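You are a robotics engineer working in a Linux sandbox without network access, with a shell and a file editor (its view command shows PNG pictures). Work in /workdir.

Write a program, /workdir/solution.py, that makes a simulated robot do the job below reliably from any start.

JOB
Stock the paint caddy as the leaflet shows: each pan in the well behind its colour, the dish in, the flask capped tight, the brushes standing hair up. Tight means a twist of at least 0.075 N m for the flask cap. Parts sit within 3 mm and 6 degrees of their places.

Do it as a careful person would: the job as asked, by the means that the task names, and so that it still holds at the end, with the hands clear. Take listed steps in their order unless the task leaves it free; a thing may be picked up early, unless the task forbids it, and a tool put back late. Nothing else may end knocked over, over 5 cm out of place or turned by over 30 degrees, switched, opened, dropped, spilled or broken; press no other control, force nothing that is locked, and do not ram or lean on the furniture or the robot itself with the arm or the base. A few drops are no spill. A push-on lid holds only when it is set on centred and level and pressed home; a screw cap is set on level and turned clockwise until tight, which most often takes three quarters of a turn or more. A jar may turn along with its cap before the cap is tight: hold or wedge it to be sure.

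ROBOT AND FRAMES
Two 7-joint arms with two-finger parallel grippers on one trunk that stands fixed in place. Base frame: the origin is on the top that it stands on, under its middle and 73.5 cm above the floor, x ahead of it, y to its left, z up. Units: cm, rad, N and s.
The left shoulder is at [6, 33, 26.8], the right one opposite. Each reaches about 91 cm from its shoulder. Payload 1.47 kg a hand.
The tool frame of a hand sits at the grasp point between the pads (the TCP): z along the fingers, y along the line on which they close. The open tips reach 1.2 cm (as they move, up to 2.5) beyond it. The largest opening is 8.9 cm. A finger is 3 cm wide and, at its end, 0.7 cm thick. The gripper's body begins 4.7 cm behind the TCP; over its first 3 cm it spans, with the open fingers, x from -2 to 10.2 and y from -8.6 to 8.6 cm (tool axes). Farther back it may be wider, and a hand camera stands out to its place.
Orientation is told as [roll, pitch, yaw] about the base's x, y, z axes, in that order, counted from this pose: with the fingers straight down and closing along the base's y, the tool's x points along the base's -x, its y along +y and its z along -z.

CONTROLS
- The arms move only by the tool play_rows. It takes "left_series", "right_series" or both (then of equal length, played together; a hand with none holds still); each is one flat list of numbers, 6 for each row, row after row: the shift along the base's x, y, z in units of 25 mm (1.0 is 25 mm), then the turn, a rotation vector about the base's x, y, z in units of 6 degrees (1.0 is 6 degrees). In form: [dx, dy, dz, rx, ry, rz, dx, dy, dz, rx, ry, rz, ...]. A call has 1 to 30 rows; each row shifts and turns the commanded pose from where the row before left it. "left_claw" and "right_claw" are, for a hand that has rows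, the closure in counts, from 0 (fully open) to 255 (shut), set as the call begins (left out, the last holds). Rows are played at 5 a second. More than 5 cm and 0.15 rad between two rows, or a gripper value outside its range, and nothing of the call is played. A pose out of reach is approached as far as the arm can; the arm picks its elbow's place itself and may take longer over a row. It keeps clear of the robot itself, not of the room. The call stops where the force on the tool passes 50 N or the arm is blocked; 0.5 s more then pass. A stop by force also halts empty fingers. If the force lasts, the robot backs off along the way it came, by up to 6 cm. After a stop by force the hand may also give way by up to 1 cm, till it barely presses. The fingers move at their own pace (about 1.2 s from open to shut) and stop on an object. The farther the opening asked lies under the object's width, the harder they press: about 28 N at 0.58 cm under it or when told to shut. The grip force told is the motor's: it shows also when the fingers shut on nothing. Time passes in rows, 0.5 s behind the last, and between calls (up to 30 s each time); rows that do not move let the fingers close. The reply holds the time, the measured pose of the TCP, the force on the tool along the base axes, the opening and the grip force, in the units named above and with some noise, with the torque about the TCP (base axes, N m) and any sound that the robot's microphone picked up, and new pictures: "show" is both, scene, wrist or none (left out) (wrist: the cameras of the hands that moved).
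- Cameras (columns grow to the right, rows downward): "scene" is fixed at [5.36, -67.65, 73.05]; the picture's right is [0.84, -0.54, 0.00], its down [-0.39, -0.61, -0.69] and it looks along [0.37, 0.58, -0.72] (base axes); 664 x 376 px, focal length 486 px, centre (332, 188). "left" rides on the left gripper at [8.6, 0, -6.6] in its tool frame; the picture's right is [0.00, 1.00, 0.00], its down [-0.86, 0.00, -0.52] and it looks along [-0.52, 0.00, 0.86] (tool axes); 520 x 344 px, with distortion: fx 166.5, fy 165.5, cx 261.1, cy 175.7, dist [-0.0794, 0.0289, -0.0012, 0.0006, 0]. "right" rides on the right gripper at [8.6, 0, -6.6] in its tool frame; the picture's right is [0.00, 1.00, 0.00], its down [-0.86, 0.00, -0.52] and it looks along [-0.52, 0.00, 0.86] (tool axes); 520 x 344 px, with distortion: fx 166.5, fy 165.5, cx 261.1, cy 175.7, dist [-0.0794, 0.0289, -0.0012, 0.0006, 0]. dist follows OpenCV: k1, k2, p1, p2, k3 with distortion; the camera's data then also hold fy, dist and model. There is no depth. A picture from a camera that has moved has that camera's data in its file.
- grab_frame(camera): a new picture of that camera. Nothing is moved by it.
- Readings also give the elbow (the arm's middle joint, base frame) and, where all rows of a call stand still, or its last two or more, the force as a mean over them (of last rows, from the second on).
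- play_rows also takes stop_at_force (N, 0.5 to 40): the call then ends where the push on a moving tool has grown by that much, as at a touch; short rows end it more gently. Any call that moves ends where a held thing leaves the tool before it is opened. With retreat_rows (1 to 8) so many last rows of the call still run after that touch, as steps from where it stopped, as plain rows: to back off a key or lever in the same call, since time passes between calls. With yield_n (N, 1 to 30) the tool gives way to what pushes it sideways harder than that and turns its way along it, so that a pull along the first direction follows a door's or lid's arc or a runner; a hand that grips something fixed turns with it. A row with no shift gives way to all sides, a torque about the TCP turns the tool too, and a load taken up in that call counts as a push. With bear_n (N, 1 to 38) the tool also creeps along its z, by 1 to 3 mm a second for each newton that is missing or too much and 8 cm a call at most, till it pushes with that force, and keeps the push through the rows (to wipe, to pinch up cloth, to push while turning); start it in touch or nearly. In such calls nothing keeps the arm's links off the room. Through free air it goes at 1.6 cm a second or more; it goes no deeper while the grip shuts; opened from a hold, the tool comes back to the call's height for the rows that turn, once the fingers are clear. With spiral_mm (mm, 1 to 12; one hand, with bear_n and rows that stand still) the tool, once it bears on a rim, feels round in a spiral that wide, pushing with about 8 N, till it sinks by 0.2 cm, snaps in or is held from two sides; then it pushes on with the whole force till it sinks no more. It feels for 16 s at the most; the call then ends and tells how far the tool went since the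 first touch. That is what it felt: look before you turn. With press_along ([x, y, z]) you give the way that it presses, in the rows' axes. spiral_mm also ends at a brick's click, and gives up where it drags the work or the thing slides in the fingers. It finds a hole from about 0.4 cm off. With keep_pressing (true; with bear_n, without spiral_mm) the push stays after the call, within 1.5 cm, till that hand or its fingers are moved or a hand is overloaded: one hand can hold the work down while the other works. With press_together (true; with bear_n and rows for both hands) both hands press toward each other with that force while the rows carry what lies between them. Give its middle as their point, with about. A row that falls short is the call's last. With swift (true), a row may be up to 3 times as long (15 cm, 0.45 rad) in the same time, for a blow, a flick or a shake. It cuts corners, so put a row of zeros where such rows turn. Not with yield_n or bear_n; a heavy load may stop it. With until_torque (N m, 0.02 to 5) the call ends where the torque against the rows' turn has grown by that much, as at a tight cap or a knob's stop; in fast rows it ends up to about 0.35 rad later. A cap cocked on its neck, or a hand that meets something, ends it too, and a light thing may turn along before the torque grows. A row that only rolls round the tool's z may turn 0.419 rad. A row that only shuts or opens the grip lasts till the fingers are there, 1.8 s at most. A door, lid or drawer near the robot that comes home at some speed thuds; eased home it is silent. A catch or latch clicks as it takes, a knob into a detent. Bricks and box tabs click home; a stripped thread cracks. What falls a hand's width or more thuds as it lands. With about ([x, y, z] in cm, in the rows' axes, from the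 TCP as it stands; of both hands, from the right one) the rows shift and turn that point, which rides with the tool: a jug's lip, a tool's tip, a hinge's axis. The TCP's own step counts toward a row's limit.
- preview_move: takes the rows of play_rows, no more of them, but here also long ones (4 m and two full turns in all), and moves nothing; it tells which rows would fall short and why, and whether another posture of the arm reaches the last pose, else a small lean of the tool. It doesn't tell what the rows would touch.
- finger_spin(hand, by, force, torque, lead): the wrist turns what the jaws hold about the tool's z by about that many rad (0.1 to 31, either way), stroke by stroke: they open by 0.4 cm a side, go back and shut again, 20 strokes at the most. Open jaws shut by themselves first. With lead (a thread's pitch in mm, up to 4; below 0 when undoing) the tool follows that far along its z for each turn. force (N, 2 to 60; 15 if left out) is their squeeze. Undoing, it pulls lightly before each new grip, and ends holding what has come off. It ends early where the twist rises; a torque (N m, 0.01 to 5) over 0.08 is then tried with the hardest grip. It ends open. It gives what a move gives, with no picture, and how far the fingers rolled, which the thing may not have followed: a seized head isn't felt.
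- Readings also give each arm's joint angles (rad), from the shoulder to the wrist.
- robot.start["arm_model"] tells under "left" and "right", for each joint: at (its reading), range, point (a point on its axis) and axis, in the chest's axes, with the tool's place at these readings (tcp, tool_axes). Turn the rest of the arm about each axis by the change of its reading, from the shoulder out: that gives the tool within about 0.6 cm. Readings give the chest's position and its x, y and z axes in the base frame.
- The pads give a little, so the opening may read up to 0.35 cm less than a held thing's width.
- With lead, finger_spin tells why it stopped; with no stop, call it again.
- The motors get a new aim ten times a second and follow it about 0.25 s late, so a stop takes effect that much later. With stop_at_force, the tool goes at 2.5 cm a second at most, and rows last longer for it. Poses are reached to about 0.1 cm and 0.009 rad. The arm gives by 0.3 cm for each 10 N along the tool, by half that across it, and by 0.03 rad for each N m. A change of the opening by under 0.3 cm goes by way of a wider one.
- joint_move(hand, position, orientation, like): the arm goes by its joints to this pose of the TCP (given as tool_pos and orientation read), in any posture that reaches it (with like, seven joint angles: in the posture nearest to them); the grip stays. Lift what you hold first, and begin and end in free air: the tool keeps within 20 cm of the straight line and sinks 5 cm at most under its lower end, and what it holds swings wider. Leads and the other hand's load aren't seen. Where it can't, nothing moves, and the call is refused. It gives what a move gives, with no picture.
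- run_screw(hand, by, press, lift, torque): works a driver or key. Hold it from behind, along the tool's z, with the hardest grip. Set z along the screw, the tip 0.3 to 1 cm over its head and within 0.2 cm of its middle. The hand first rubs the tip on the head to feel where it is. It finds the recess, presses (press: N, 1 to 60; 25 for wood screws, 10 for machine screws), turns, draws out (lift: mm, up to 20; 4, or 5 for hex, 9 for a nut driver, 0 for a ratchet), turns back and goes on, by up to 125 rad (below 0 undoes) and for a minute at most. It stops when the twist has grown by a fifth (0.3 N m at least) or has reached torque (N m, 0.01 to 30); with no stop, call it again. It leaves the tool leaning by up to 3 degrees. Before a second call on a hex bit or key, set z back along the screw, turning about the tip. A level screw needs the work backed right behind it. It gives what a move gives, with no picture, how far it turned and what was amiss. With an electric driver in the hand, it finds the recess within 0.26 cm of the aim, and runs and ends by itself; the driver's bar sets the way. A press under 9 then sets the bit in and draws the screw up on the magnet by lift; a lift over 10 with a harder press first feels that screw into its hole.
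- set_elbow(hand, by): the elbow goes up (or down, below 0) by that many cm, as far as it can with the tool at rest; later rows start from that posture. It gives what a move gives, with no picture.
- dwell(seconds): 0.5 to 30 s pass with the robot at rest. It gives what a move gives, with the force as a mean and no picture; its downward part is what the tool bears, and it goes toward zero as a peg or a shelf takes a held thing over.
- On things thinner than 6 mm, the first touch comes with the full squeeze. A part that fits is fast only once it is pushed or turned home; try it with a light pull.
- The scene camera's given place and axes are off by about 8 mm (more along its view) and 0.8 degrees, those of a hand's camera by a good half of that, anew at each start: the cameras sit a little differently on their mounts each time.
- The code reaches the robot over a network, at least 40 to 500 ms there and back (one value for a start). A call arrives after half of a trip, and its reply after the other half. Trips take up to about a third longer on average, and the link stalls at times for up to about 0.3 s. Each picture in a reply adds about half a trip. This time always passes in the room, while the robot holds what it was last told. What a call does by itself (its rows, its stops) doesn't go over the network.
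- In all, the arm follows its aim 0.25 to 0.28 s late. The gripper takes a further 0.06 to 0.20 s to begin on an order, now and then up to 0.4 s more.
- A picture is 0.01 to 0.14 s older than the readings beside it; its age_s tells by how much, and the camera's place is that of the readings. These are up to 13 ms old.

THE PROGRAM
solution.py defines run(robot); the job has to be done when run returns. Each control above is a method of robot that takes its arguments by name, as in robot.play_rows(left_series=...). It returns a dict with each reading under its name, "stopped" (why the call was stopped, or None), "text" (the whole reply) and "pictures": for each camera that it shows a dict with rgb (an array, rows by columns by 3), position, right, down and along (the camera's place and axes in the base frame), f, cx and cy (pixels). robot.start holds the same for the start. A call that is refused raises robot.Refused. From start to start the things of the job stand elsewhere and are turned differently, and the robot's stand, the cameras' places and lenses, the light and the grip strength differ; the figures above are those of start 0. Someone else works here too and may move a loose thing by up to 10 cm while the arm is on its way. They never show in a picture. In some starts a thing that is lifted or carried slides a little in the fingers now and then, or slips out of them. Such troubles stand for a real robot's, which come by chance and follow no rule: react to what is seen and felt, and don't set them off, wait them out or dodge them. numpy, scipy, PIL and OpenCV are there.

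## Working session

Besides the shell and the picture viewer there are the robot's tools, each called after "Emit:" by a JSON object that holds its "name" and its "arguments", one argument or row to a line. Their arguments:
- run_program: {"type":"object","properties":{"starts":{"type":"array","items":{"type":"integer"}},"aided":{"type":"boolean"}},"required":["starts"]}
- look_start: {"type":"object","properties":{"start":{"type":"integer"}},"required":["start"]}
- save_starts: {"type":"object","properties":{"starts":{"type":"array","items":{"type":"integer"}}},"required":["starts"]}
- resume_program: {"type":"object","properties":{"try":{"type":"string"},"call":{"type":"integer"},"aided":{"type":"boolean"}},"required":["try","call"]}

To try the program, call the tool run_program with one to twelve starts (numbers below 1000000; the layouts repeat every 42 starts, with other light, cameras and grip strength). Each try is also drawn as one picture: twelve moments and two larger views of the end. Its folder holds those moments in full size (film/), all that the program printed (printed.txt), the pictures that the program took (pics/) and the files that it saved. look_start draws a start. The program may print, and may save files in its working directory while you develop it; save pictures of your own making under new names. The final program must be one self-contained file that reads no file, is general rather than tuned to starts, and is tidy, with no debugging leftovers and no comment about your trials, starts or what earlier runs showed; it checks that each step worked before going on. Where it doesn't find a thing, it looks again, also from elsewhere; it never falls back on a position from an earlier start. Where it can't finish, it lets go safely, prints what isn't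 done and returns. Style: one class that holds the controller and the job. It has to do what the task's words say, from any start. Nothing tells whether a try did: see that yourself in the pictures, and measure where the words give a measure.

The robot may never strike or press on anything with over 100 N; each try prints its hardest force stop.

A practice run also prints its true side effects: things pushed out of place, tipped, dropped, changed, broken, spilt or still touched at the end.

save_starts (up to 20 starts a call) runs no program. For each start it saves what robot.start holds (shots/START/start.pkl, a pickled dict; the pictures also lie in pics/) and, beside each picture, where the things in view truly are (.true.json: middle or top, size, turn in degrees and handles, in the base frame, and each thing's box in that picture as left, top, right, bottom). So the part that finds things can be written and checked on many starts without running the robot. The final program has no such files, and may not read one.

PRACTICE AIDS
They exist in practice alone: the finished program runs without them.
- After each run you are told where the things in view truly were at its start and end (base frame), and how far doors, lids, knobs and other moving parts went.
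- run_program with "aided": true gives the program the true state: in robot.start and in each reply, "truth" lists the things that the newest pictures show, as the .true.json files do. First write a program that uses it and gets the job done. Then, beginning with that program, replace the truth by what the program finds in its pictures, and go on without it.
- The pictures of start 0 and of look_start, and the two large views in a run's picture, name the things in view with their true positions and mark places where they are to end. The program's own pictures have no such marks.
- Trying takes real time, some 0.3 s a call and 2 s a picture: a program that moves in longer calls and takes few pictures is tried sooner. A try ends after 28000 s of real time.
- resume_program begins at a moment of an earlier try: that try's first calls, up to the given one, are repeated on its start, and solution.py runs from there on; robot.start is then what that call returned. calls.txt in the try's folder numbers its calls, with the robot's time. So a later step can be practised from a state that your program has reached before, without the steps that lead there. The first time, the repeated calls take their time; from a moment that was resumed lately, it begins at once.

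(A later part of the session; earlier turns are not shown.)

```bash
cd /workdir && cat src/00_head.py src/10_geom.py src/12_robot.py src/15_model.py
```

```text
"""Stock the paint caddy in the leaflet's order: pans, dish, flask, cap, brushes.

Everything is found with the hand cameras, which are first calibrated on the caddy's colour marks.
Lengths are in cm, angles in rad, forces in N. A pose is a 4 x 4 matrix in the base frame. A stance
(x, y, z, pitch, yaw) is a pose of the tool in which the jaws close level.
"""
import functools
import itertools
from types import SimpleNamespace

import cv2
import numpy as np
from scipy.optimize import least_squares, linear_sum_assignment
from scipy.spatial.transform import Rotation

# ---------------------------------------------------------------- geometry

FINGERS_DOWN = np.diag([-1.0, 1.0, -1.0])


def turn(yaw=0.0, pitch=0.0, roll=0.0):
    """Rotation matrix: roll about x, then pitch about y, then yaw about z."""
    (cz, cy, cx), (sz, sy, sx) = np.cos([yaw, pitch, roll]), np.sin([yaw, pitch, roll])
    return np.array([[cz * cy, cz * sy * sx - sz * cx, cz * sy * cx + sz * sx],
                     [sz * cy, sz * sy * sx + cz * cx, sz * sy * cx - cz * sx],
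                     [-sy, cy * sx, cy * cx]])


def spun(spin):
    return cv2.Rodrigues(np.asarray(spin, float))[0]


def spin_of(axes):
    return Rotation.from_matrix(axes).as_rotvec()


def frame(origin=(0, 0, 0), axes=np.eye(3)):
    result = np.eye(4)
    result[:3, :3], result[:3, 3] = axes, origin
    return result


def inverse(pose):
    return frame(-pose[:3, 3] @ pose[:3, :3], pose[:3, :3].T)


def apply(pose, points):
    return np.asarray(points, float) @ pose[:3, :3].T + pose[:3, 3]


def nudged(pose, pivot, values):
    """A pose shifted by values[:3] and turned by values[3:] about a point of its own, along the outer axes."""
    point = apply(pose, pivot)
    return frame(point + values[:3], spun(values[3:])) @ frame(-point) @ pose


def slid(pose, values):
    """A pose shifted by values[:2] on the table and turned by values[2] about the upright."""
    return nudged(pose, (0, 0, 0), np.array([values[0], values[1], 0, 0, 0, values[2]]))


def wrap(angle, period=2 * np.pi):
    return (angle + period / 2) % period - period / 2


def heading(vector):
    return np.arctan2(vector[1], vector[0])


def length(vector):
    return np.linalg.norm(vector, axis=-1)


def tool_frame(stance):
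    return frame(stance[:3], turn(stance[4], stance[3]) @ FINGERS_DOWN)


def stance_of(pose):
    yaw = heading(pose[:3, 1]) - np.pi / 2
    fingers = pose[:3, 2] @ turn(yaw)
    return np.r_[pose[:3, 3], np.arctan2(-fingers[0], -fingers[2]), yaw]


def raised(stance, by):
    return stance + (0, 0, by, 0, 0)


def backed(stance, by):
    """A stance drawn back along its fingers."""
    return stance - np.r_[by * tool_frame(stance)[:3, 2], 0, 0]


def subdivide(stances, step, swing):
    """Stances along a way, at most step apart in place and swing in angle; the first is left out."""
    way = []
    for start, end in zip(stances, stances[1:]):
        change = np.r_[(end - start)[:3], wrap((end - start)[3:])]
        count = int(np.ceil(max(length(change[:3]) / step, length(change[3:]) / swing, 0.5)))
        way += [start + change * (i + 1) / count for i in range(count)]
    return way


def outline(half_x, half_y, corner=0.0):
    """Anticlockwise outline of a rectangle with rounded corners."""
    steps = np.arange(7.5, 90, 15) if corner else [45.0]
    points = []
    for quarter, signs in enumerate([(1, 1), (-1, 1), (-1, -1), (1, -1)]):
        for angle in np.radians(90 * quarter + np.array(steps)):
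            bulge = corner * 1.005 * np.array([np.cos(angle), np.sin(angle)])
            points.append(np.array([half_x - corner, half_y - corner]) * signs + bulge)
    return np.array(points)


def circle(radius):
    return outline(radius, radius, radius)


def block(ring, low, high):
    return [(ring, low, "sharp"), (ring, high, "sharp")]


def solid(*pieces, marks=(), spacing=0.3):
    """Edge model of a body made of convex pieces, each a rising list of levels (outline, z, rim).

    A "sharp" rim shows whenever one of its faces does, a "soft" one only as a silhouette, None never.
    Marks are further outlines (outline, z) on a top face. The model holds points along the edges with
    the normals of the two faces that meet there, and each piece's planes and corners.
    """
    rows, hulls, corners, up = [], [], [], np.array([0.0, 0.0, 1.0])

    def add(start, end, face_a, face_b, soft):
        count, along = max(1, round(length(end - start) / spacing)), (end - start) / length(end - start)
        for share in (np.arange(count) + 0.5) / count:
            rows.append(np.concatenate([start + share * (end - start), along, face_a, face_b, (soft, len(hulls))]))

    for levels in pieces:
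        rings = np.array([np.c_[ring, np.full(len(ring), z)] for ring, z, _ in levels])
        sides = np.cross(np.roll(rings, -1, 1)[:-1] - rings[:-1], rings[1:] - rings[:-1])
        sides /= length(sides)[..., None]
        faces = [-up + 0 * sides[0], *sides, up + 0 * sides[0]]
        for level, i in np.ndindex(rings.shape[:2]):
            if level:
                add(rings[level - 1, i], rings[level, i], faces[level][i - 1], faces[level][i], rings.shape[1] > 4)
            if levels[level][2]:
                add(rings[level, i - 1], rings[level, i], faces[level][i - 1], faces[level + 1][i - 1],
                    levels[level][2] == "soft")
        offsets = np.r_[(sides * rings[:-1]).sum(2).ravel(), levels[-1][1], -levels[0][1]]
        hulls.append((np.vstack([*sides, up, -up]), offsets))
        corners.append(rings.reshape(-1, 3))
    for ring, z in marks:
        for i in range(len(ring)):
            add(np.r_[ring[i - 1], z], np.r_[ring[i], z], up, up, False)
    rows = np.array(rows)
    return SimpleNamespace(points=rows[:, :3], along=rows[:, 3:6], face_a=rows[:, 6:9], face_b=rows[:, 9:12],
                           soft=rows[:, 12] > 0, piece=rows[:, 13], hulls=hulls, piece_corners=corners,
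                           corners=np.vstack(corners), top=pieces[0][-1][:2])


def placed_hulls(shape, pose):
    """The planes of a shape's pieces in the base frame."""
    return [(normals @ pose[:3, :3].T, offsets + normals @ pose[:3, :3].T @ pose[:3, 3])
            for normals, offsets in shape.hulls]


def hidden_by(hull, points, eye):
    """Which of the points a convex hull hides from the eye."""
    normals, offsets = hull
    room, rate = offsets - 0.02 - points @ normals.T, (eye - points) @ normals.T
    reach = room / np.where(np.abs(rate) < 1e-9, 1e-9, rate)
    return np.where(rate < 0, reach, 0).max(1) < np.where(rate >= 0, reach, 1).min(1)


def gap_between(shape, pose, other, other_pose):
    """The distance between two shapes or somewhat less, up to 3 cm; below zero if they overlap."""
    gap = 3.0
    for outer, inner, change in ((shape, other, inverse(pose) @ other_pose), (other, shape, inverse(other_pose) @ pose)):
        points = apply(change, np.vstack([inner.corners, inner.points]))
        for (normals, offsets), corners in zip(outer.hulls, outer.piece_corners):
            near = points[((points > corners.min(0) - gap) & (points < corners.max(0) + gap)).all(1)]
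            if len(near):
                gap = min(gap, (near @ normals.T - offsets).max(1).min())
            if gap < 0:
                return gap
    return gap


# ---------------------------------------------------------------- the robot

HANDS = ("right", "left")
CAMERA_ON_TOOL = frame((8.63, 0, -6.6), turn(0, -0.5425) @ turn(np.pi / 2))
FULL_OPENING, OPENING_PER_COUNT = 8.89, 0.0349
COLUMN = solid(block(circle(7.1), 0, 32), spacing=2.0)
POLE = solid(block(outline(9, 8), 0, 14), spacing=1.0)
TRANSIT_HEIGHTS = {"right": 13.0, "left": 19.0}

# Stances about an arm's own base: radius, bearing, z, pitch and yaw counted from the bearing.
PARKS = {"right": (32, -0.95, 28, 0, 2.0), "left": (30, 0.0, 27, 0, 1.6)}
SURVEYS = {"right": [(29, bearing, 16, 0.45, 0.8) for bearing in (-1.05, -0.45, 0.15, 0.75)]
           + [(42, bearing, 16, 0.4, 1.5) for bearing in (1.0, 0.55, 0.05, -0.45)],
           "left": [(44, -1.0, 19, 0.45, 1.0), (42, -0.5, 19, 0.4, 1.5), (33, -0.4, 19, 0.45, 0.8), (42, 0, 19, 0.4, 1.5)]}


def tip_reach(opening):
    """How far the finger tips stand beyond the TCP; they swing forward as they close."""
    return np.sqrt(5.5 ** 2 - (opening / 2 - 0.9) ** 2) - 3.0


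@functools.lru_cache(maxsize=None)
def hand_shape(opening):
    """The hand in the tool's frame; its last two pieces lie behind its camera."""
    def piece(*levels):
        return [(outline(np.ptp(xs) / 2, np.ptp(ys) / 2) + (np.mean(xs), np.mean(ys)), z, "sharp") for xs, ys, z in levels]

    tip, gap, wide, pieces = tip_reach(opening), opening / 2, (-1.55, 1.55), []
    for side in (-1, 1):
        end, finger, heel, knuckle = side * np.array([(gap, gap + 0.75), (gap, gap + 1.2), (gap, gap + 1.6),
                                                      (min(gap, 1.5), gap + 4.6)])
        pieces += [piece((wide, end, tip - 1.0), (wide, end, tip)),
                   piece((wide, finger, tip - 4.0), (wide, finger, tip - 1.0)),
                   piece((wide, knuckle, tip - 7.5), (wide, heel, tip - 4.0))]
    return solid(*pieces, piece(((-2.1, 2.1), (-5.8, 5.8), -7.5), ((-2.1, 2.1), (-5.3, 5.3), -4.4)),
                 piece(((2.0, 11.0), (-2.4, 2.4), -9.5), ((7.0, 10.3), (-2.4, 2.4), -5.6)),
                 piece(((-5.0, 5.0), (-5.0, 5.0), -30.0), ((-3.0, 3.0), (-5.5, 5.5), -7.5)), spacing=0.8)


def grasp_stance(point, pitch, yaw, width, lead):
    """The stance with its lowest finger corner level with the point and the tips' middle lead beyond it."""
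    reach = tip_reach(width)
    offset = (reach * np.sin(pitch) - lead, 0, reach * np.cos(pitch) + 1.5 * abs(np.sin(pitch)))
    return np.r_[point + turn(yaw) @ offset, pitch, yaw]


def arm_chain(arm, angles):
    """The tool's pose at these joint angles, and how each joint moves and turns it."""
    pose, points, axes = arm.chest, [], []
    for point, axis, change in zip(arm.points, arm.axes, angles - arm.angles):
        points.append(apply(pose, point))
        axes.append(pose[:3, :3] @ axis)
        pose = pose @ frame(point, spun(axis * change)) @ frame(-point)
    pose = pose @ arm.tool
    return pose, np.hstack([np.cross(axes, pose[:3, 3] - points), axes]).T


def upright_posture(arm, stance):
    """Joint angles that reach a stance with the elbow straight up, or None."""
    bearing, target = heading(stance[:2] - arm.base), tool_frame(stance)
    angles = np.array([arm.side * bearing, -0.1, 0, 2.3, 0, 1.0, arm.side * wrap(np.pi + bearing - stance[4])])
    for _ in range(30):
        pose, effect = arm_chain(arm, angles)
        miss = np.r_[(target - pose)[:3, 3] / 25, spin_of(target[:3, :3] @ pose[:3, :3].T)]
        if length(miss) < 0.004:
            angles[6] = wrap(angles[6])
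            inside = (angles > arm.limits[:, 0] + 0.08).all() and (angles < arm.limits[:, 1] - 0.08).all()
            return angles if inside and angles[3] > 0.8 and angles[5] > 0.2 else None
        effect[:3], effect[:, 2] = effect[:3] / 25, 0
        step = effect.T @ np.linalg.solve(effect @ effect.T + 1e-3 * np.eye(6), miss)
        angles += step * min(1, 0.3 / abs(step).max())
    return None


# ---------------------------------------------------------------- the things

# Colours as they look beside the table's grey; the paints are in the leaflet's order.
TABLE_RGB = np.array([118.0, 121.0, 130.0])
WOOD_RGB, WHITE_RGB, CAP_RGB, HAIR_RGB = (200, 165, 118), (200, 201, 205), (55, 95, 190), (108, 72, 52)
PAINTS = {"blue": (52, 80, 184), "purple": (102, 52, 142), "pink": (225, 131, 177), "red": (190, 46, 48),
          "orange": (219, 116, 50), "yellow": (216, 190, 46), "black": (46, 46, 49), "grey": (128, 132, 139),
          "brown": (101, 64, 47), "beige": (207, 179, 135), "green": (53, 130, 55), "teal": (47, 148, 151)}
HANDLES = {"black": (50, 50, 53), "blue": (54, 70, 142), "red": (146, 48, 50)}

# The caddy in its own frame: x along the rows toward the dish, y toward the brush holes.
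CADDY_TOP = 2.8
WELLS = {colour: (2.8 - 2.8 * (i % 6), 1.6 if i < 6 else -4.0) for i, colour in enumerate(PAINTS)}
DISH_PLACE, FLASK_PLACE = (9.1, -3.5), (9.1, 4.1)
HOLES = {"black": (1.5, 5.7), "blue": (-4.5, 5.7), "red": (-10.5, 5.7)}
BRUSH_RADII = {"black": 0.55, "blue": 0.45, "red": 0.35}
MARKS = ([("label", colour, (x, y - 2.45, CADDY_TOP)) for colour, (x, y) in WELLS.items()]
         + [("dot", colour, (x + 1.6, y, CADDY_TOP)) for colour, (x, y) in HOLES.items()]
         + [("hole", colour, (x, y, CADDY_TOP)) for colour, (x, y) in HOLES.items()])
MARK_PLACES = np.array([place for _, _, place in MARKS])
REST_HEIGHT = 1.35

CADDY = solid(block(outline(13.5, 7.5), 0, CADDY_TOP),
              marks=[(circle(2.85) + DISH_PLACE, CADDY_TOP), (outline(1.75, 1.75) + FLASK_PLACE, CADDY_TOP)])
LEAFLET = solid([(outline(20, 21.5) + (20, 0), 0, "sharp"), (outline(12, 21.5) + (28, 0), 27.5, "sharp")], spacing=1.0)
PAN = solid([(outline(0.91, 1.51), 0.87, None), (outline(0.91, 1.51), 1.43, "sharp")], block(outline(0.98, 1.57), 0, 0.87))
DISH = solid([(circle(2.75), 0, None), (circle(2.84), 1.68, "sharp")], marks=[(circle(2.5), 1.68)])
FLASK = solid(block(outline(1.69, 1.69, 0.39), 0, 4.68), [(circle(1.11), 4.68, None), (circle(1.11), 6.17, "sharp")],
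              marks=[(circle(0.86), 6.17)])
CAP = solid(block(circle(1.4), 0, 1.4))


def brush_shape(radius):
    """A brush standing on its round end: handle, ferrule and hair."""
    end = [(circle(radius * np.sin(angle)), radius * (1 - np.cos(angle)), "soft") for angle in (0.4, 0.8, 1.2, 1.57)]
    return solid(end + [(circle(radius), 11.5, "sharp")],
                 [(circle(radius), 11.5, None), (circle(0.8 * radius), 14.0, "sharp")],
                 [(circle(0.8 * radius), 14.0, None), (circle(0.8 * radius), 14.6, None), (circle(0.05), 16.0, None)])


def list_things():
    """The things of the job in the leaflet's order.

    Each has its seat in the caddy's frame, the height of the rim that it passes on its way there, its
    width in the jaws, the height on it down to which the finger tips may reach, the number of turns in
    which it looks the same (24 if round), and patches of points with the colour that they show.
    """
    def thing(name, shape, seat, rim, width, tips, turns, *patches):
        return SimpleNamespace(name=name, kind=name.split()[-1], shape=shape, seat=frame(seat), rim=rim, width=width,
                               tips=tips, turns=turns, patches=patches, pose=None, done=False,
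                               middle=np.array([0, 0, shape.corners[:, 2].max() / 2]))

    def patch(half_x, half_y, z):
        return [(x * half_x, y * half_y, z) for x in (-1, 0, 1) for y in (-1, -0.5, 0, 0.5, 1)]

    pans = [thing(colour + " pan", PAN, (*well, 2.2), CADDY_TOP, 3.2, 0.75, 2, (patch(0.5, 1.0, 1.43), PAINTS[colour]))
            for colour, well in WELLS.items()]
    brushes = [thing(colour + " brush", brush_shape(BRUSH_RADII[colour]), (*hole, 0.6), CADDY_TOP,
                     2 * BRUSH_RADII[colour], None, 24, ([(0, 0, z) for z in range(3, 12)], HANDLES[colour]),
                     ([(0, 0, z) for z in (14.3, 14.5, 14.7)], HAIR_RGB)) for colour, hole in HOLES.items()]
    return [*pans,
            thing("dish", DISH, (*DISH_PLACE, 2.2), CADDY_TOP, 5.55, 0.9, 24, (patch(1.2, 1.2, 0.8), WHITE_RGB)),
            thing("flask", FLASK, (*FLASK_PLACE, 1.2), CADDY_TOP, 3.4, 2.6, 4,
                  ([(*corner, 4.68) for corner in outline(1.2, 1.2)], WHITE_RGB)),
            thing("cap", CAP, (*FLASK_PLACE, 7.13), 7.13, 2.85, 0.3, 24, (patch(0.6, 0.6, 1.4), CAP_RGB)),
            *brushes]
```

```bash
cd /workdir && cat src/20_vision.py src/25_caddy.py src/30_search.py
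```

```text
# ---------------------------------------------------------------- pictures

def project(view, points):
    """Pixel places of points; those behind the camera or far beside it land outside the picture."""
    local = (points - view.pose[:3, 3]) @ view.pose[:3, :3]
    depth = np.maximum(local[..., 2], 1e-3)
    x, y = np.clip(local[..., 0] / depth, -4, 4), np.clip(local[..., 1] / depth, -4, 4)
    k1, k2, p1, p2, k3 = view.dist
    square = x * x + y * y
    gain = 1 + square * (k1 + square * (k2 + square * k3))
    bent = np.stack([x * gain + 2 * p1 * x * y + p2 * (square + 2 * x * x),
                     y * gain + 2 * p2 * x * y + p1 * (square + 2 * y * y)], -1)
    return bent * view.focal + view.centre


def sample(image, pixels):
    """Interpolated values of an image at an array of pixel places; zero outside."""
    flat = np.clip(pixels.reshape(-1, 2), -9, 9999).astype(np.float32)
    padded = np.pad(flat, ((0, 1024 - len(flat) % 1024), (0, 0))).reshape(-1, 1024, 2)
    values = cv2.remap(image, padded, None, cv2.INTER_LINEAR)
    return values.reshape(-1, *image.shape[2:])[:len(flat)].reshape(pixels.shape[:-1] + image.shape[2:])


def make_view(picture, mount, opening):
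    """A hand camera's picture with its corrected pose, its edge strengths and the hand masked out."""
    axes = Rotation.from_matrix(np.array([picture[key] for key in ("right", "down", "along")]).T).as_matrix()
    view = SimpleNamespace(told=frame(picture["position"], axes), rgb=picture["rgb"].astype(np.float32),
                           focal=np.array([picture["f"], picture.get("fy", picture["f"])]),
                           centre=np.array([picture["cx"], picture["cy"]]),
                           dist=np.array(picture.get("dist", np.zeros(5)), float))
    view.tool = view.told @ inverse(CAMERA_ON_TOOL)
    remount(view, mount)
    fine = cv2.resize(np.log(view.rgb + 25), None, fx=2, fy=2, interpolation=cv2.INTER_CUBIC)
    fine = cv2.GaussianBlur(fine, (0, 0), 0.8)
    across, down = (cv2.Sobel(fine, cv2.CV_32F, dx, 1 - dx, scale=0.25) for dx in (1, 0))
    view.edges = np.dstack([(a * b).mean(2) for a, b in ((across, across), (across, down), (down, down))])
    view.free = np.zeros(view.rgb.shape[:2], np.float32)
    view.free[3:-3, 3:-3] = 1
    hand = hand_shape(round(opening, 1))
    view.screens = placed_hulls(hand, view.tool)[:-2]
    for piece in hand.piece_corners[:-2]:
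        corners = cv2.convexHull(project(view, apply(view.tool, piece)).astype(np.float32))
        cv2.fillConvexPoly(view.free, np.round(corners).astype(np.int32), 0)
    view.table = table_colour(view)
    return view


def remount(view, mount):
    view.pose = view.told @ frame(mount[:3], spun(mount[3:]))


def edge_strength(view, pixels, normals):
    """Size of the colour gradient along the normals, and across them."""
    tensor = sample(view.edges, 2 * pixels + 0.5)
    nx, ny = normals[..., 0], normals[..., 1]
    square = tensor[..., 0] * nx * nx + 2 * tensor[..., 1] * nx * ny + tensor[..., 2] * ny * ny
    return np.sqrt(np.maximum(square, 0)), np.sqrt(np.maximum(tensor[..., 0] + tensor[..., 2] - square, 0))


def in_sight(view, points, screens=()):
    """Which of the points lie in the picture and behind neither the hand nor one of the screens."""
    pixels = project(view, points)
    shown = ((pixels > 3) & (pixels < np.subtract(view.free.shape[::-1], 4))).all(1)
    for hull in (*view.screens, *screens):
        shown[shown] = ~hidden_by(hull, points[shown], view.pose[:3, 3])
    return shown


def visible_edges(view, shape, pose, screens=()):
    """Edge points of a shape that the view shows, their normals in the picture, and the share in sight."""
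    eye = apply(inverse(pose), view.pose[:3, 3])
    front_a, front_b = (((eye - shape.points) * face).sum(1) > 0 for face in (shape.face_a, shape.face_b))
    index = np.flatnonzero(np.where(shape.soft, front_a ^ front_b, front_a | front_b))
    for number, hull in enumerate(shape.hulls):
        index = index[(shape.piece[index] == number) | ~hidden_by(hull, shape.points[index], eye)]
    total, index = max(len(index), 1), index[in_sight(view, apply(pose, shape.points[index]), screens)]
    start, end = (project(view, apply(pose, shape.points[index] + by * shape.along[index])) for by in (0, 0.02))
    return shape.points[index], (end - start)[:, ::-1] * (1, -1) / (length(end - start)[:, None] + 1e-9), len(index) / total


def edge_match(view, pixels, normals):
    """Near 1 where the picture has a clean edge across the normal, near 0 where it has none."""
    along, across = edge_strength(view, pixels, normals)
    return (along - across) / (along + across + 0.035)


def shape_score(views, shape, pose, screens=()):
    """How well a shape's edges lie on edges of the pictures, and the largest share that one of them shows."""
    matches, shares = [np.zeros(4)], [0.0]
    for view in views:
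        points, normals, share = visible_edges(view, shape, pose, screens)
        matches.append(edge_match(view, project(view, apply(pose, points)), normals))
        shares.append(share)
    return float(np.concatenate(matches).mean()), max(shares)


def scan_shape(views, shape, poses, shifts, screens=()):
    """The best of all the poses, each tried at all the shifts."""
    best = (-np.inf, poses[0])
    for pose in poses:
        total, count = np.zeros(len(shifts)), 8
        for view in views:
            points, normals, _ = visible_edges(view, shape, pose, screens)
            total += edge_match(view, project(view, apply(pose, points) + shifts[:, None]), normals).sum(1)
            count += len(points)
        if total.max() / count > best[0]:
            best = (total.max() / count, frame(shifts[total.argmax()]) @ pose)
    return best[1]


def fit_shape(views, shape, pose_of, spreads, screens=()):
    """Slide a shape's edges onto those of the pictures.

    pose_of turns parameters into a pose; they start at zero and are believed to within their spreads.
    """
    spreads = np.array(spreads, float)
    values = np.zeros(len(spreads))
    for reach in (2.0, 1.5, 1.0, 1.0):
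        pose, offsets = pose_of(values), np.arange(-reach, reach + 0.01, 0.25)
        nudged = [pose_of(values + 1e-3 * unit) for unit in np.eye(len(values))]
        slopes, gaps, weights = [np.zeros((0, len(values)))], [np.zeros(0)], [np.zeros(0)]
        for view in views:
            points, normals, _ = visible_edges(view, shape, pose, screens)
            pixels, rows = project(view, apply(pose, points)), np.arange(len(points))
            profile, _ = edge_strength(view, pixels[:, None] + offsets[:, None] * normals[:, None], normals[:, None])
            crest = (profile[:, 1:-1] >= profile[:, :-2]) & (profile[:, 1:-1] > profile[:, 2:])
            peak = (crest * profile[:, 1:-1] * np.exp(-(offsets[1:-1] / reach) ** 2)).argmax(1)
            before, top, after = (profile[rows, peak + i] for i in range(3))
            shift = np.clip(0.5 * (before - after) / np.minimum(before - 2 * top + after, -1e-9), -1, 1)
            gaps.append(offsets[peak + 1] + 0.25 * shift)
            weights.append(crest[rows, peak] * top ** 2 / (top ** 2 + 0.05 ** 2))
            slopes.append(np.stack([((project(view, apply(other, points)) - pixels) * normals).sum(1) / 1e-3
                                    for other in nudged], 1))
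        slope, gap, weight, step = np.vstack(slopes), np.concatenate(gaps), np.concatenate(weights), 0 * values
        for _ in range(5):
            trust = weight / (1 + ((gap - slope @ step) / (0.4 * reach)) ** 2)
            step = np.linalg.solve(slope.T * trust @ slope + np.diag(spreads ** -2),
                                   slope.T * trust @ gap - values / spreads ** 2)
        values = values + step
    return pose_of(values)


def plane_patch(view, pose, half_x, half_y, step):
    """The picture laid flat on a patch of a frame's xy plane (rows along y), and where it is valid."""
    x, y = np.meshgrid(*(np.arange(-round(half / step), round(half / step) + 1) * step for half in (half_x, half_y)))
    pixels = project(view, apply(pose, np.dstack([x, y, 0 * x])))
    return sample(view.rgb, pixels), sample(view.free, pixels) > 0.9


def paint_mark(image, x, y, kind, colour):
    """Draw one of the caddy's marks; x and y are the pixels' places counted from its middle."""
    if kind == "label":
        image[(abs(x) < 1.17) & (abs(y) < 0.67)] = (228, 224, 216)
        image[(abs(x / 0.97) ** 4 + abs(y / 0.47) ** 4) < 1] = PAINTS[colour]
    elif kind == "dot":
        image[np.hypot(x, y) < 0.5] = PAINTS[colour]
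    else:
        image[np.hypot(x, y) < BRUSH_RADII[colour] + 0.05] = (65, 42, 20)


def find_marks(view, caddy, reach, screens=()):
    """Numbers and pixel places of the caddy's marks that the view shows within reach of where they should be."""
    step, numbers, pixels = 0.05, [], []
    margin = round(reach / step)
    x, y = np.meshgrid(*[np.arange(-40, 41) * step] * 2)
    for number, (kind, colour, place) in enumerate(MARKS):
        spot, (wide, high) = caddy @ frame(place), (25, 15) if kind == "label" else (16, 16)
        rim = apply(spot, np.c_[outline(wide * step, high * step), np.zeros(4)])
        if not in_sight(view, rim, screens).all():
            continue
        drawing = np.full((81, 81, 3), WOOD_RGB, np.float32)
        paint_mark(drawing, x, y, kind, colour)
        blur = 0.8 * length(spot[:3, 3] - view.pose[:3, 3]) / view.focal[0] / step
        drawing = cv2.GaussianBlur(drawing, (0, 0), blur)[40 - high:41 + high, 40 - wide:41 + wide]
        patch, _ = plane_patch(view, spot, (wide + margin) * step, (high + margin) * step, step)
        match = cv2.matchTemplate(patch, drawing, cv2.TM_CCOEFF_NORMED)
        row, column = np.unravel_index(match.argmax(), match.shape)
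        if match.max() > 0.78 and 0 < min(row, column) and max(row, column) < 2 * margin:
            fine = [0.5 * (a - c) / min(a - 2 * b + c, -1e-9)
                    for a, b, c in (match[row, column - 1:column + 2], match[row - 1:row + 2, column])]
            numbers.append(number)
            pixels.append(project(view, apply(spot, np.r_[(np.add((column, row), fine) - margin) * step, 0])))
    return np.array(numbers, int), np.array(pixels).reshape(-1, 2)


def fit_caddy(views, caddy, reach, mount=None, screens=()):
    """Fit the caddy to its marks, and with it the camera's mount if one is given.

    Returns the caddy's pose, the mount and the number of marks that agree with them.
    """
    found = [find_marks(view, caddy, reach, screens) for view in views]

    def misses(values):
        for view in views if mount is not None else ():
            remount(view, values[3:])
        places = apply(slid(caddy, values), MARK_PLACES)
        return np.vstack([project(view, places[numbers]) - pixels for view, (numbers, pixels) in zip(views, found)])

    start = np.r_[np.zeros(3), [] if mount is None else mount]
    stiffness = np.array([0.1, 0.1, 8.0, 0.4, 0.4, 0.4, 20, 20, 20])[:len(start)]
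    values = least_squares(lambda v: np.r_[misses(v).ravel(), v * stiffness], start, loss="soft_l1", f_scale=0.3).x
    return slid(caddy, values), values[3:], int((length(misses(values)) < 1.0).sum())


def tint(rgb):
    """Hue and saturation of colours as two numbers that do not depend on brightness."""
    level = np.log(np.asarray(rgb, np.float32) + 12)
    return np.stack([level[..., 0] - level[..., 2], level[..., 1] - (level[..., 0] + level[..., 2]) / 2], -1)


def spot_caddy(views):
    """Rough pose of the caddy, from the colours of its top."""
    step, middle = 0.4, frame((30, -15, CADDY_TOP))
    colours, weights = 0, 0
    for view in views:
        patch, valid = plane_patch(view, middle, 30, 50, step)
        colours, weights = colours + (tint(patch) - tint(view.table)) * valid[..., None], weights + valid
    colours, valid = np.float32(colours / np.maximum(weights, 1)[..., None]), weights > 0
    x, y = np.meshgrid(*[np.arange(-44, 45) * step] * 2)
    best = (-np.inf, None)
    for yaw in np.radians(np.arange(0, 360, 4)):
        u, v = x * np.cos(yaw) + y * np.sin(yaw), y * np.cos(yaw) - x * np.sin(yaw)
        drawing = np.full((89, 89, 3), TABLE_RGB, np.float32)
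        drawing[(abs(u) < 13.5) & (abs(v) < 7.5)] = WOOD_RGB
        for kind, colour, place in MARKS:
            paint_mark(drawing, u - place[0], v - place[1], kind, colour)
        model = cv2.GaussianBlur(tint(drawing) - tint(TABLE_RGB), (0, 0), 0.8)
        model -= ((abs(u) < 15.5) & (abs(v) < 9.5) & ((abs(u) > 13.5) | (abs(v) > 7.5)))[..., None] * np.float32([0.2, 0])
        gain = sum(cv2.filter2D(colours[..., i].clip(-1.2, 1.2), -1, model[..., i], borderType=cv2.BORDER_CONSTANT)
                   for i in range(2))
        gain -= 0.3 * cv2.filter2D(np.float32(valid), -1, (model ** 2).sum(2), borderType=cv2.BORDER_CONSTANT)
        row, column = np.unravel_index(gain.argmax(), gain.shape)
        if gain.max() > best[0]:
            best = (gain.max(), frame((column * step, row * step - 65, 0), turn(yaw)))
    return best[1]


def table_colour(view):
    """The table's colour in a view: the commonest greyish one in front of the robot."""
    patch, valid = plane_patch(view, frame((28, -5, 0)), 20, 32, 0.7)
    colours = patch[valid & (length(tint(patch) - tint(TABLE_RGB)) < 0.22)]
    return np.median(colours, 0) if len(colours) > 50 else TABLE_RGB



# ---------------------------------------------------------------- searching the table

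MAP_STEP, DIRECTIONS = 0.15, 12
MAP_X, MAP_Y = np.meshgrid(np.arange(0, 62, MAP_STEP), np.arange(-78, 40, MAP_STEP))


def edge_maps(views, height):
    """For each of the directions, how well the views agree on an edge at each place of a level plane."""
    angles = np.arange(DIRECTIONS)[:, None, None] * np.pi / DIRECTIONS
    total, weights = np.zeros((DIRECTIONS, *MAP_X.shape), np.float32), np.full(MAP_X.shape, 0.15, np.float32)
    for view in views:
        pixels = np.float32(project(view, np.dstack([MAP_X, MAP_Y, height + 0 * MAP_X])))
        shown = sample(view.free, pixels) > 0.9
        per_y, per_x = (slope[shown] for slope in np.gradient(pixels, axis=(0, 1)))
        weight = np.minimum(abs(per_x[:, 0] * per_y[:, 1] - per_x[:, 1] * per_y[:, 0]), 1.5)
        weight *= (view.pose[2, 3] / length(np.c_[MAP_X[shown], MAP_Y[shown], 0 * weight] - view.pose[:3, 3])) ** 2
        tangents = np.float32(np.cos(angles)) * per_x + np.float32(np.sin(angles)) * per_y
        normals = tangents[..., ::-1] * np.float32([1, -1]) / (length(tangents)[..., None] + 1e-6)
        total[:, shown] += weight * edge_match(view, pixels[shown], normals)
        weights[shown] += weight
    return total / weights


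def outline_peaks(maps, ring, yaws, allowed, count):
    """The places (x, y, yaw) at which an outline lies best on the edge maps."""
    flat, margin = solid(block(ring, 0, 0.1)), int(length(ring).max() / MAP_STEP) + 2
    points, sides = (values[flat.points[:, 2] == 0, :2] for values in (flat.points, flat.along))
    padded, (rows, columns) = np.pad(maps, ((0, 0), (margin, margin), (margin, margin))), MAP_X.shape
    best, best_yaw = np.zeros((2, rows, columns), np.float32)
    for yaw in yaws:
        cells = np.round(points @ turn(yaw)[:2, :2].T / MAP_STEP).astype(int) + margin
        directions = np.round((heading(sides.T) + yaw) * DIRECTIONS / np.pi).astype(int) % DIRECTIONS
        score = sum(padded[k, i:i + rows, j:j + columns] for k, (j, i) in zip(directions, cells)) / len(points)
        best_yaw[score > best], best = yaw, np.maximum(best, score * allowed)
    peaks = np.argwhere((best == cv2.dilate(best, np.ones((13, 13)))) & (best > 0.12))
    peaks = sorted(map(tuple, peaks), key=lambda cell: -best[cell])[:count]
    return [(MAP_X[cell], MAP_Y[cell], best_yaw[cell]) for cell in peaks]


def find_leaflets(views):
    """Poses of the leaflets that lean at the back, found by the step to white along their feet."""
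    step, rises, weights = 0.25, 0, 0.5
    for view in views:
        patch, valid = plane_patch(view, frame((53, -10, 0)), 16, 70, step)
        level = np.log(np.maximum(patch.mean(2), view.table.mean()) + 10)
        valid = valid[:, 4:] & valid[:, :-4] & (view.pose[0, 3] < 50)
        rises, weights = rises + (level[:, 4:] - level[:, :-4]).clip(-0.1, 0.35) * valid, weights + valid
    rise, leaflets = np.float32(rises / weights), []
    x, y = np.meshgrid(*[np.arange(-84, 85) * step] * 2)
    yaws = np.radians(np.arange(-24, 25, 1.5))
    lines = [np.float32(np.maximum(1 - abs(x * np.cos(yaw) + y * np.sin(yaw)) / step, 0) * (np.hypot(x, y) < 21))
             for yaw in yaws]
    scores = np.array([cv2.filter2D(rise, -1, line / line.sum(), borderType=cv2.BORDER_CONSTANT) for line in lines])
    scores[:, :, :28] = 0
    while scores.max() > 0.12:
        number, row, column = np.unravel_index(scores.argmax(), scores.shape)
        leaflets.append(frame((37.5 + column * step, row * step - 80, 0), turn(yaws[number])))
        scores[:, max(row - 150, 0):row + 150] = 0
    return leaflets


def nearest_views(views, point, count=4):
    """The views that show a point from nearest by."""
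    shown = [view for view in views if sample(view.free, project(view, point)[None])[0] > 0.9]
    return sorted(shown, key=lambda view: length(view.pose[:3, 3] - point))[:count]


def colour_traits(rgb, table):
    return np.r_[tint(rgb) - tint(table), 0.6 * np.log((np.mean(rgb) + 12) / (np.mean(table) + 12))]


def colour_miss(views, thing, pose, screens=()):
    """How far the colours at a pose are from the thing's own, which glare may have washed out."""
    misses = []
    for points, colour in thing.patches:
        seen, points = [], apply(pose, points)
        for view in views:
            shown = in_sight(view, points, screens)
            if shown.mean() > 0.3:
                seen.append(colour_traits(np.median(sample(view.rgb, project(view, points[shown])), 0), view.table))
        options = [colour_traits(np.add(colour, glare), TABLE_RGB + glare / 2) for glare in (-15, 0, 15, 35)]
        if seen:
            misses.append(length(np.median(seen, 0) - options).min())
    return np.mean(misses) if misses else 9.0


def refine(views, thing, pose, screens=(), rise=1e-3, lean=1e-3):
    """A thing's pose fitted to the views; rise and lean tell how unsure its height and its tilt are."""
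    return fit_shape(views, thing.shape, lambda values: nudged(pose, thing.middle, values),
                     (0.5, 0.5, rise, lean, lean, 0.2), screens)


def candidates(views, thing, floor, allowed):
    """Poses at which something shaped like the thing lies on a level floor, each with its score and views."""
    brush, found = thing.kind == "brush", []
    ring, height = (outline(5.75, thing.width / 2), thing.width / 2) if brush else thing.shape.top
    yaws = np.arange(0, np.pi, 0.04) if brush else np.arange(0, 2 * np.pi / thing.turns - 1e-6, np.pi / DIRECTIONS)
    count = 20 if thing.kind in ("pan", "brush") else 4
    for x, y, yaw in outline_peaks(edge_maps(views, floor + height), ring, yaws, allowed, count):
        near = nearest_views(views, np.array([x, y, floor]))
        pose = frame((x, y, floor), turn(yaw))
        if brush:
            poses = [pose @ frame((0, 0, height), turn(half, np.pi / 2)) @ frame((0, 0, -5.75)) for half in (0, np.pi)]
            pose = min((scan_shape(near, thing.shape, [one], np.arange(-3, 3.1, 0.15)[:, None] * one[:3, 2])
                        for one in poses), key=lambda one: colour_miss(near, thing, one))
        if len(near) > 1 and (not brush or colour_miss(near, thing, pose) < 0.5):
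            pose = refine(near, thing, pose, rise=0.3 if brush else 1e-3)
            found.append((pose, shape_score(near, thing.shape, pose)[0], near))
    return found


def identify(views, things, floor, allowed, caddy):
    """Poses, by name, of those of the things that lie on a level floor; they all have one shape."""
    found = candidates(views, things[0], floor, allowed)
    costs = np.full((len(things), len(found) + len(things)), -0.02)
    for (i, thing), (j, (pose, score, near)) in itertools.product(enumerate(things), enumerate(found)):
        remoteness = max(length(pose[:2, 3] - caddy[:2, 3]) - 40, 0)
        costs[i, j] = 0.7 * colour_miss(near, thing, pose) - score + 0.01 * remoteness + 0.15
    return {things[i].name: found[j][0] for i, j in zip(*linear_sum_assignment(costs)) if j < len(found)}
```

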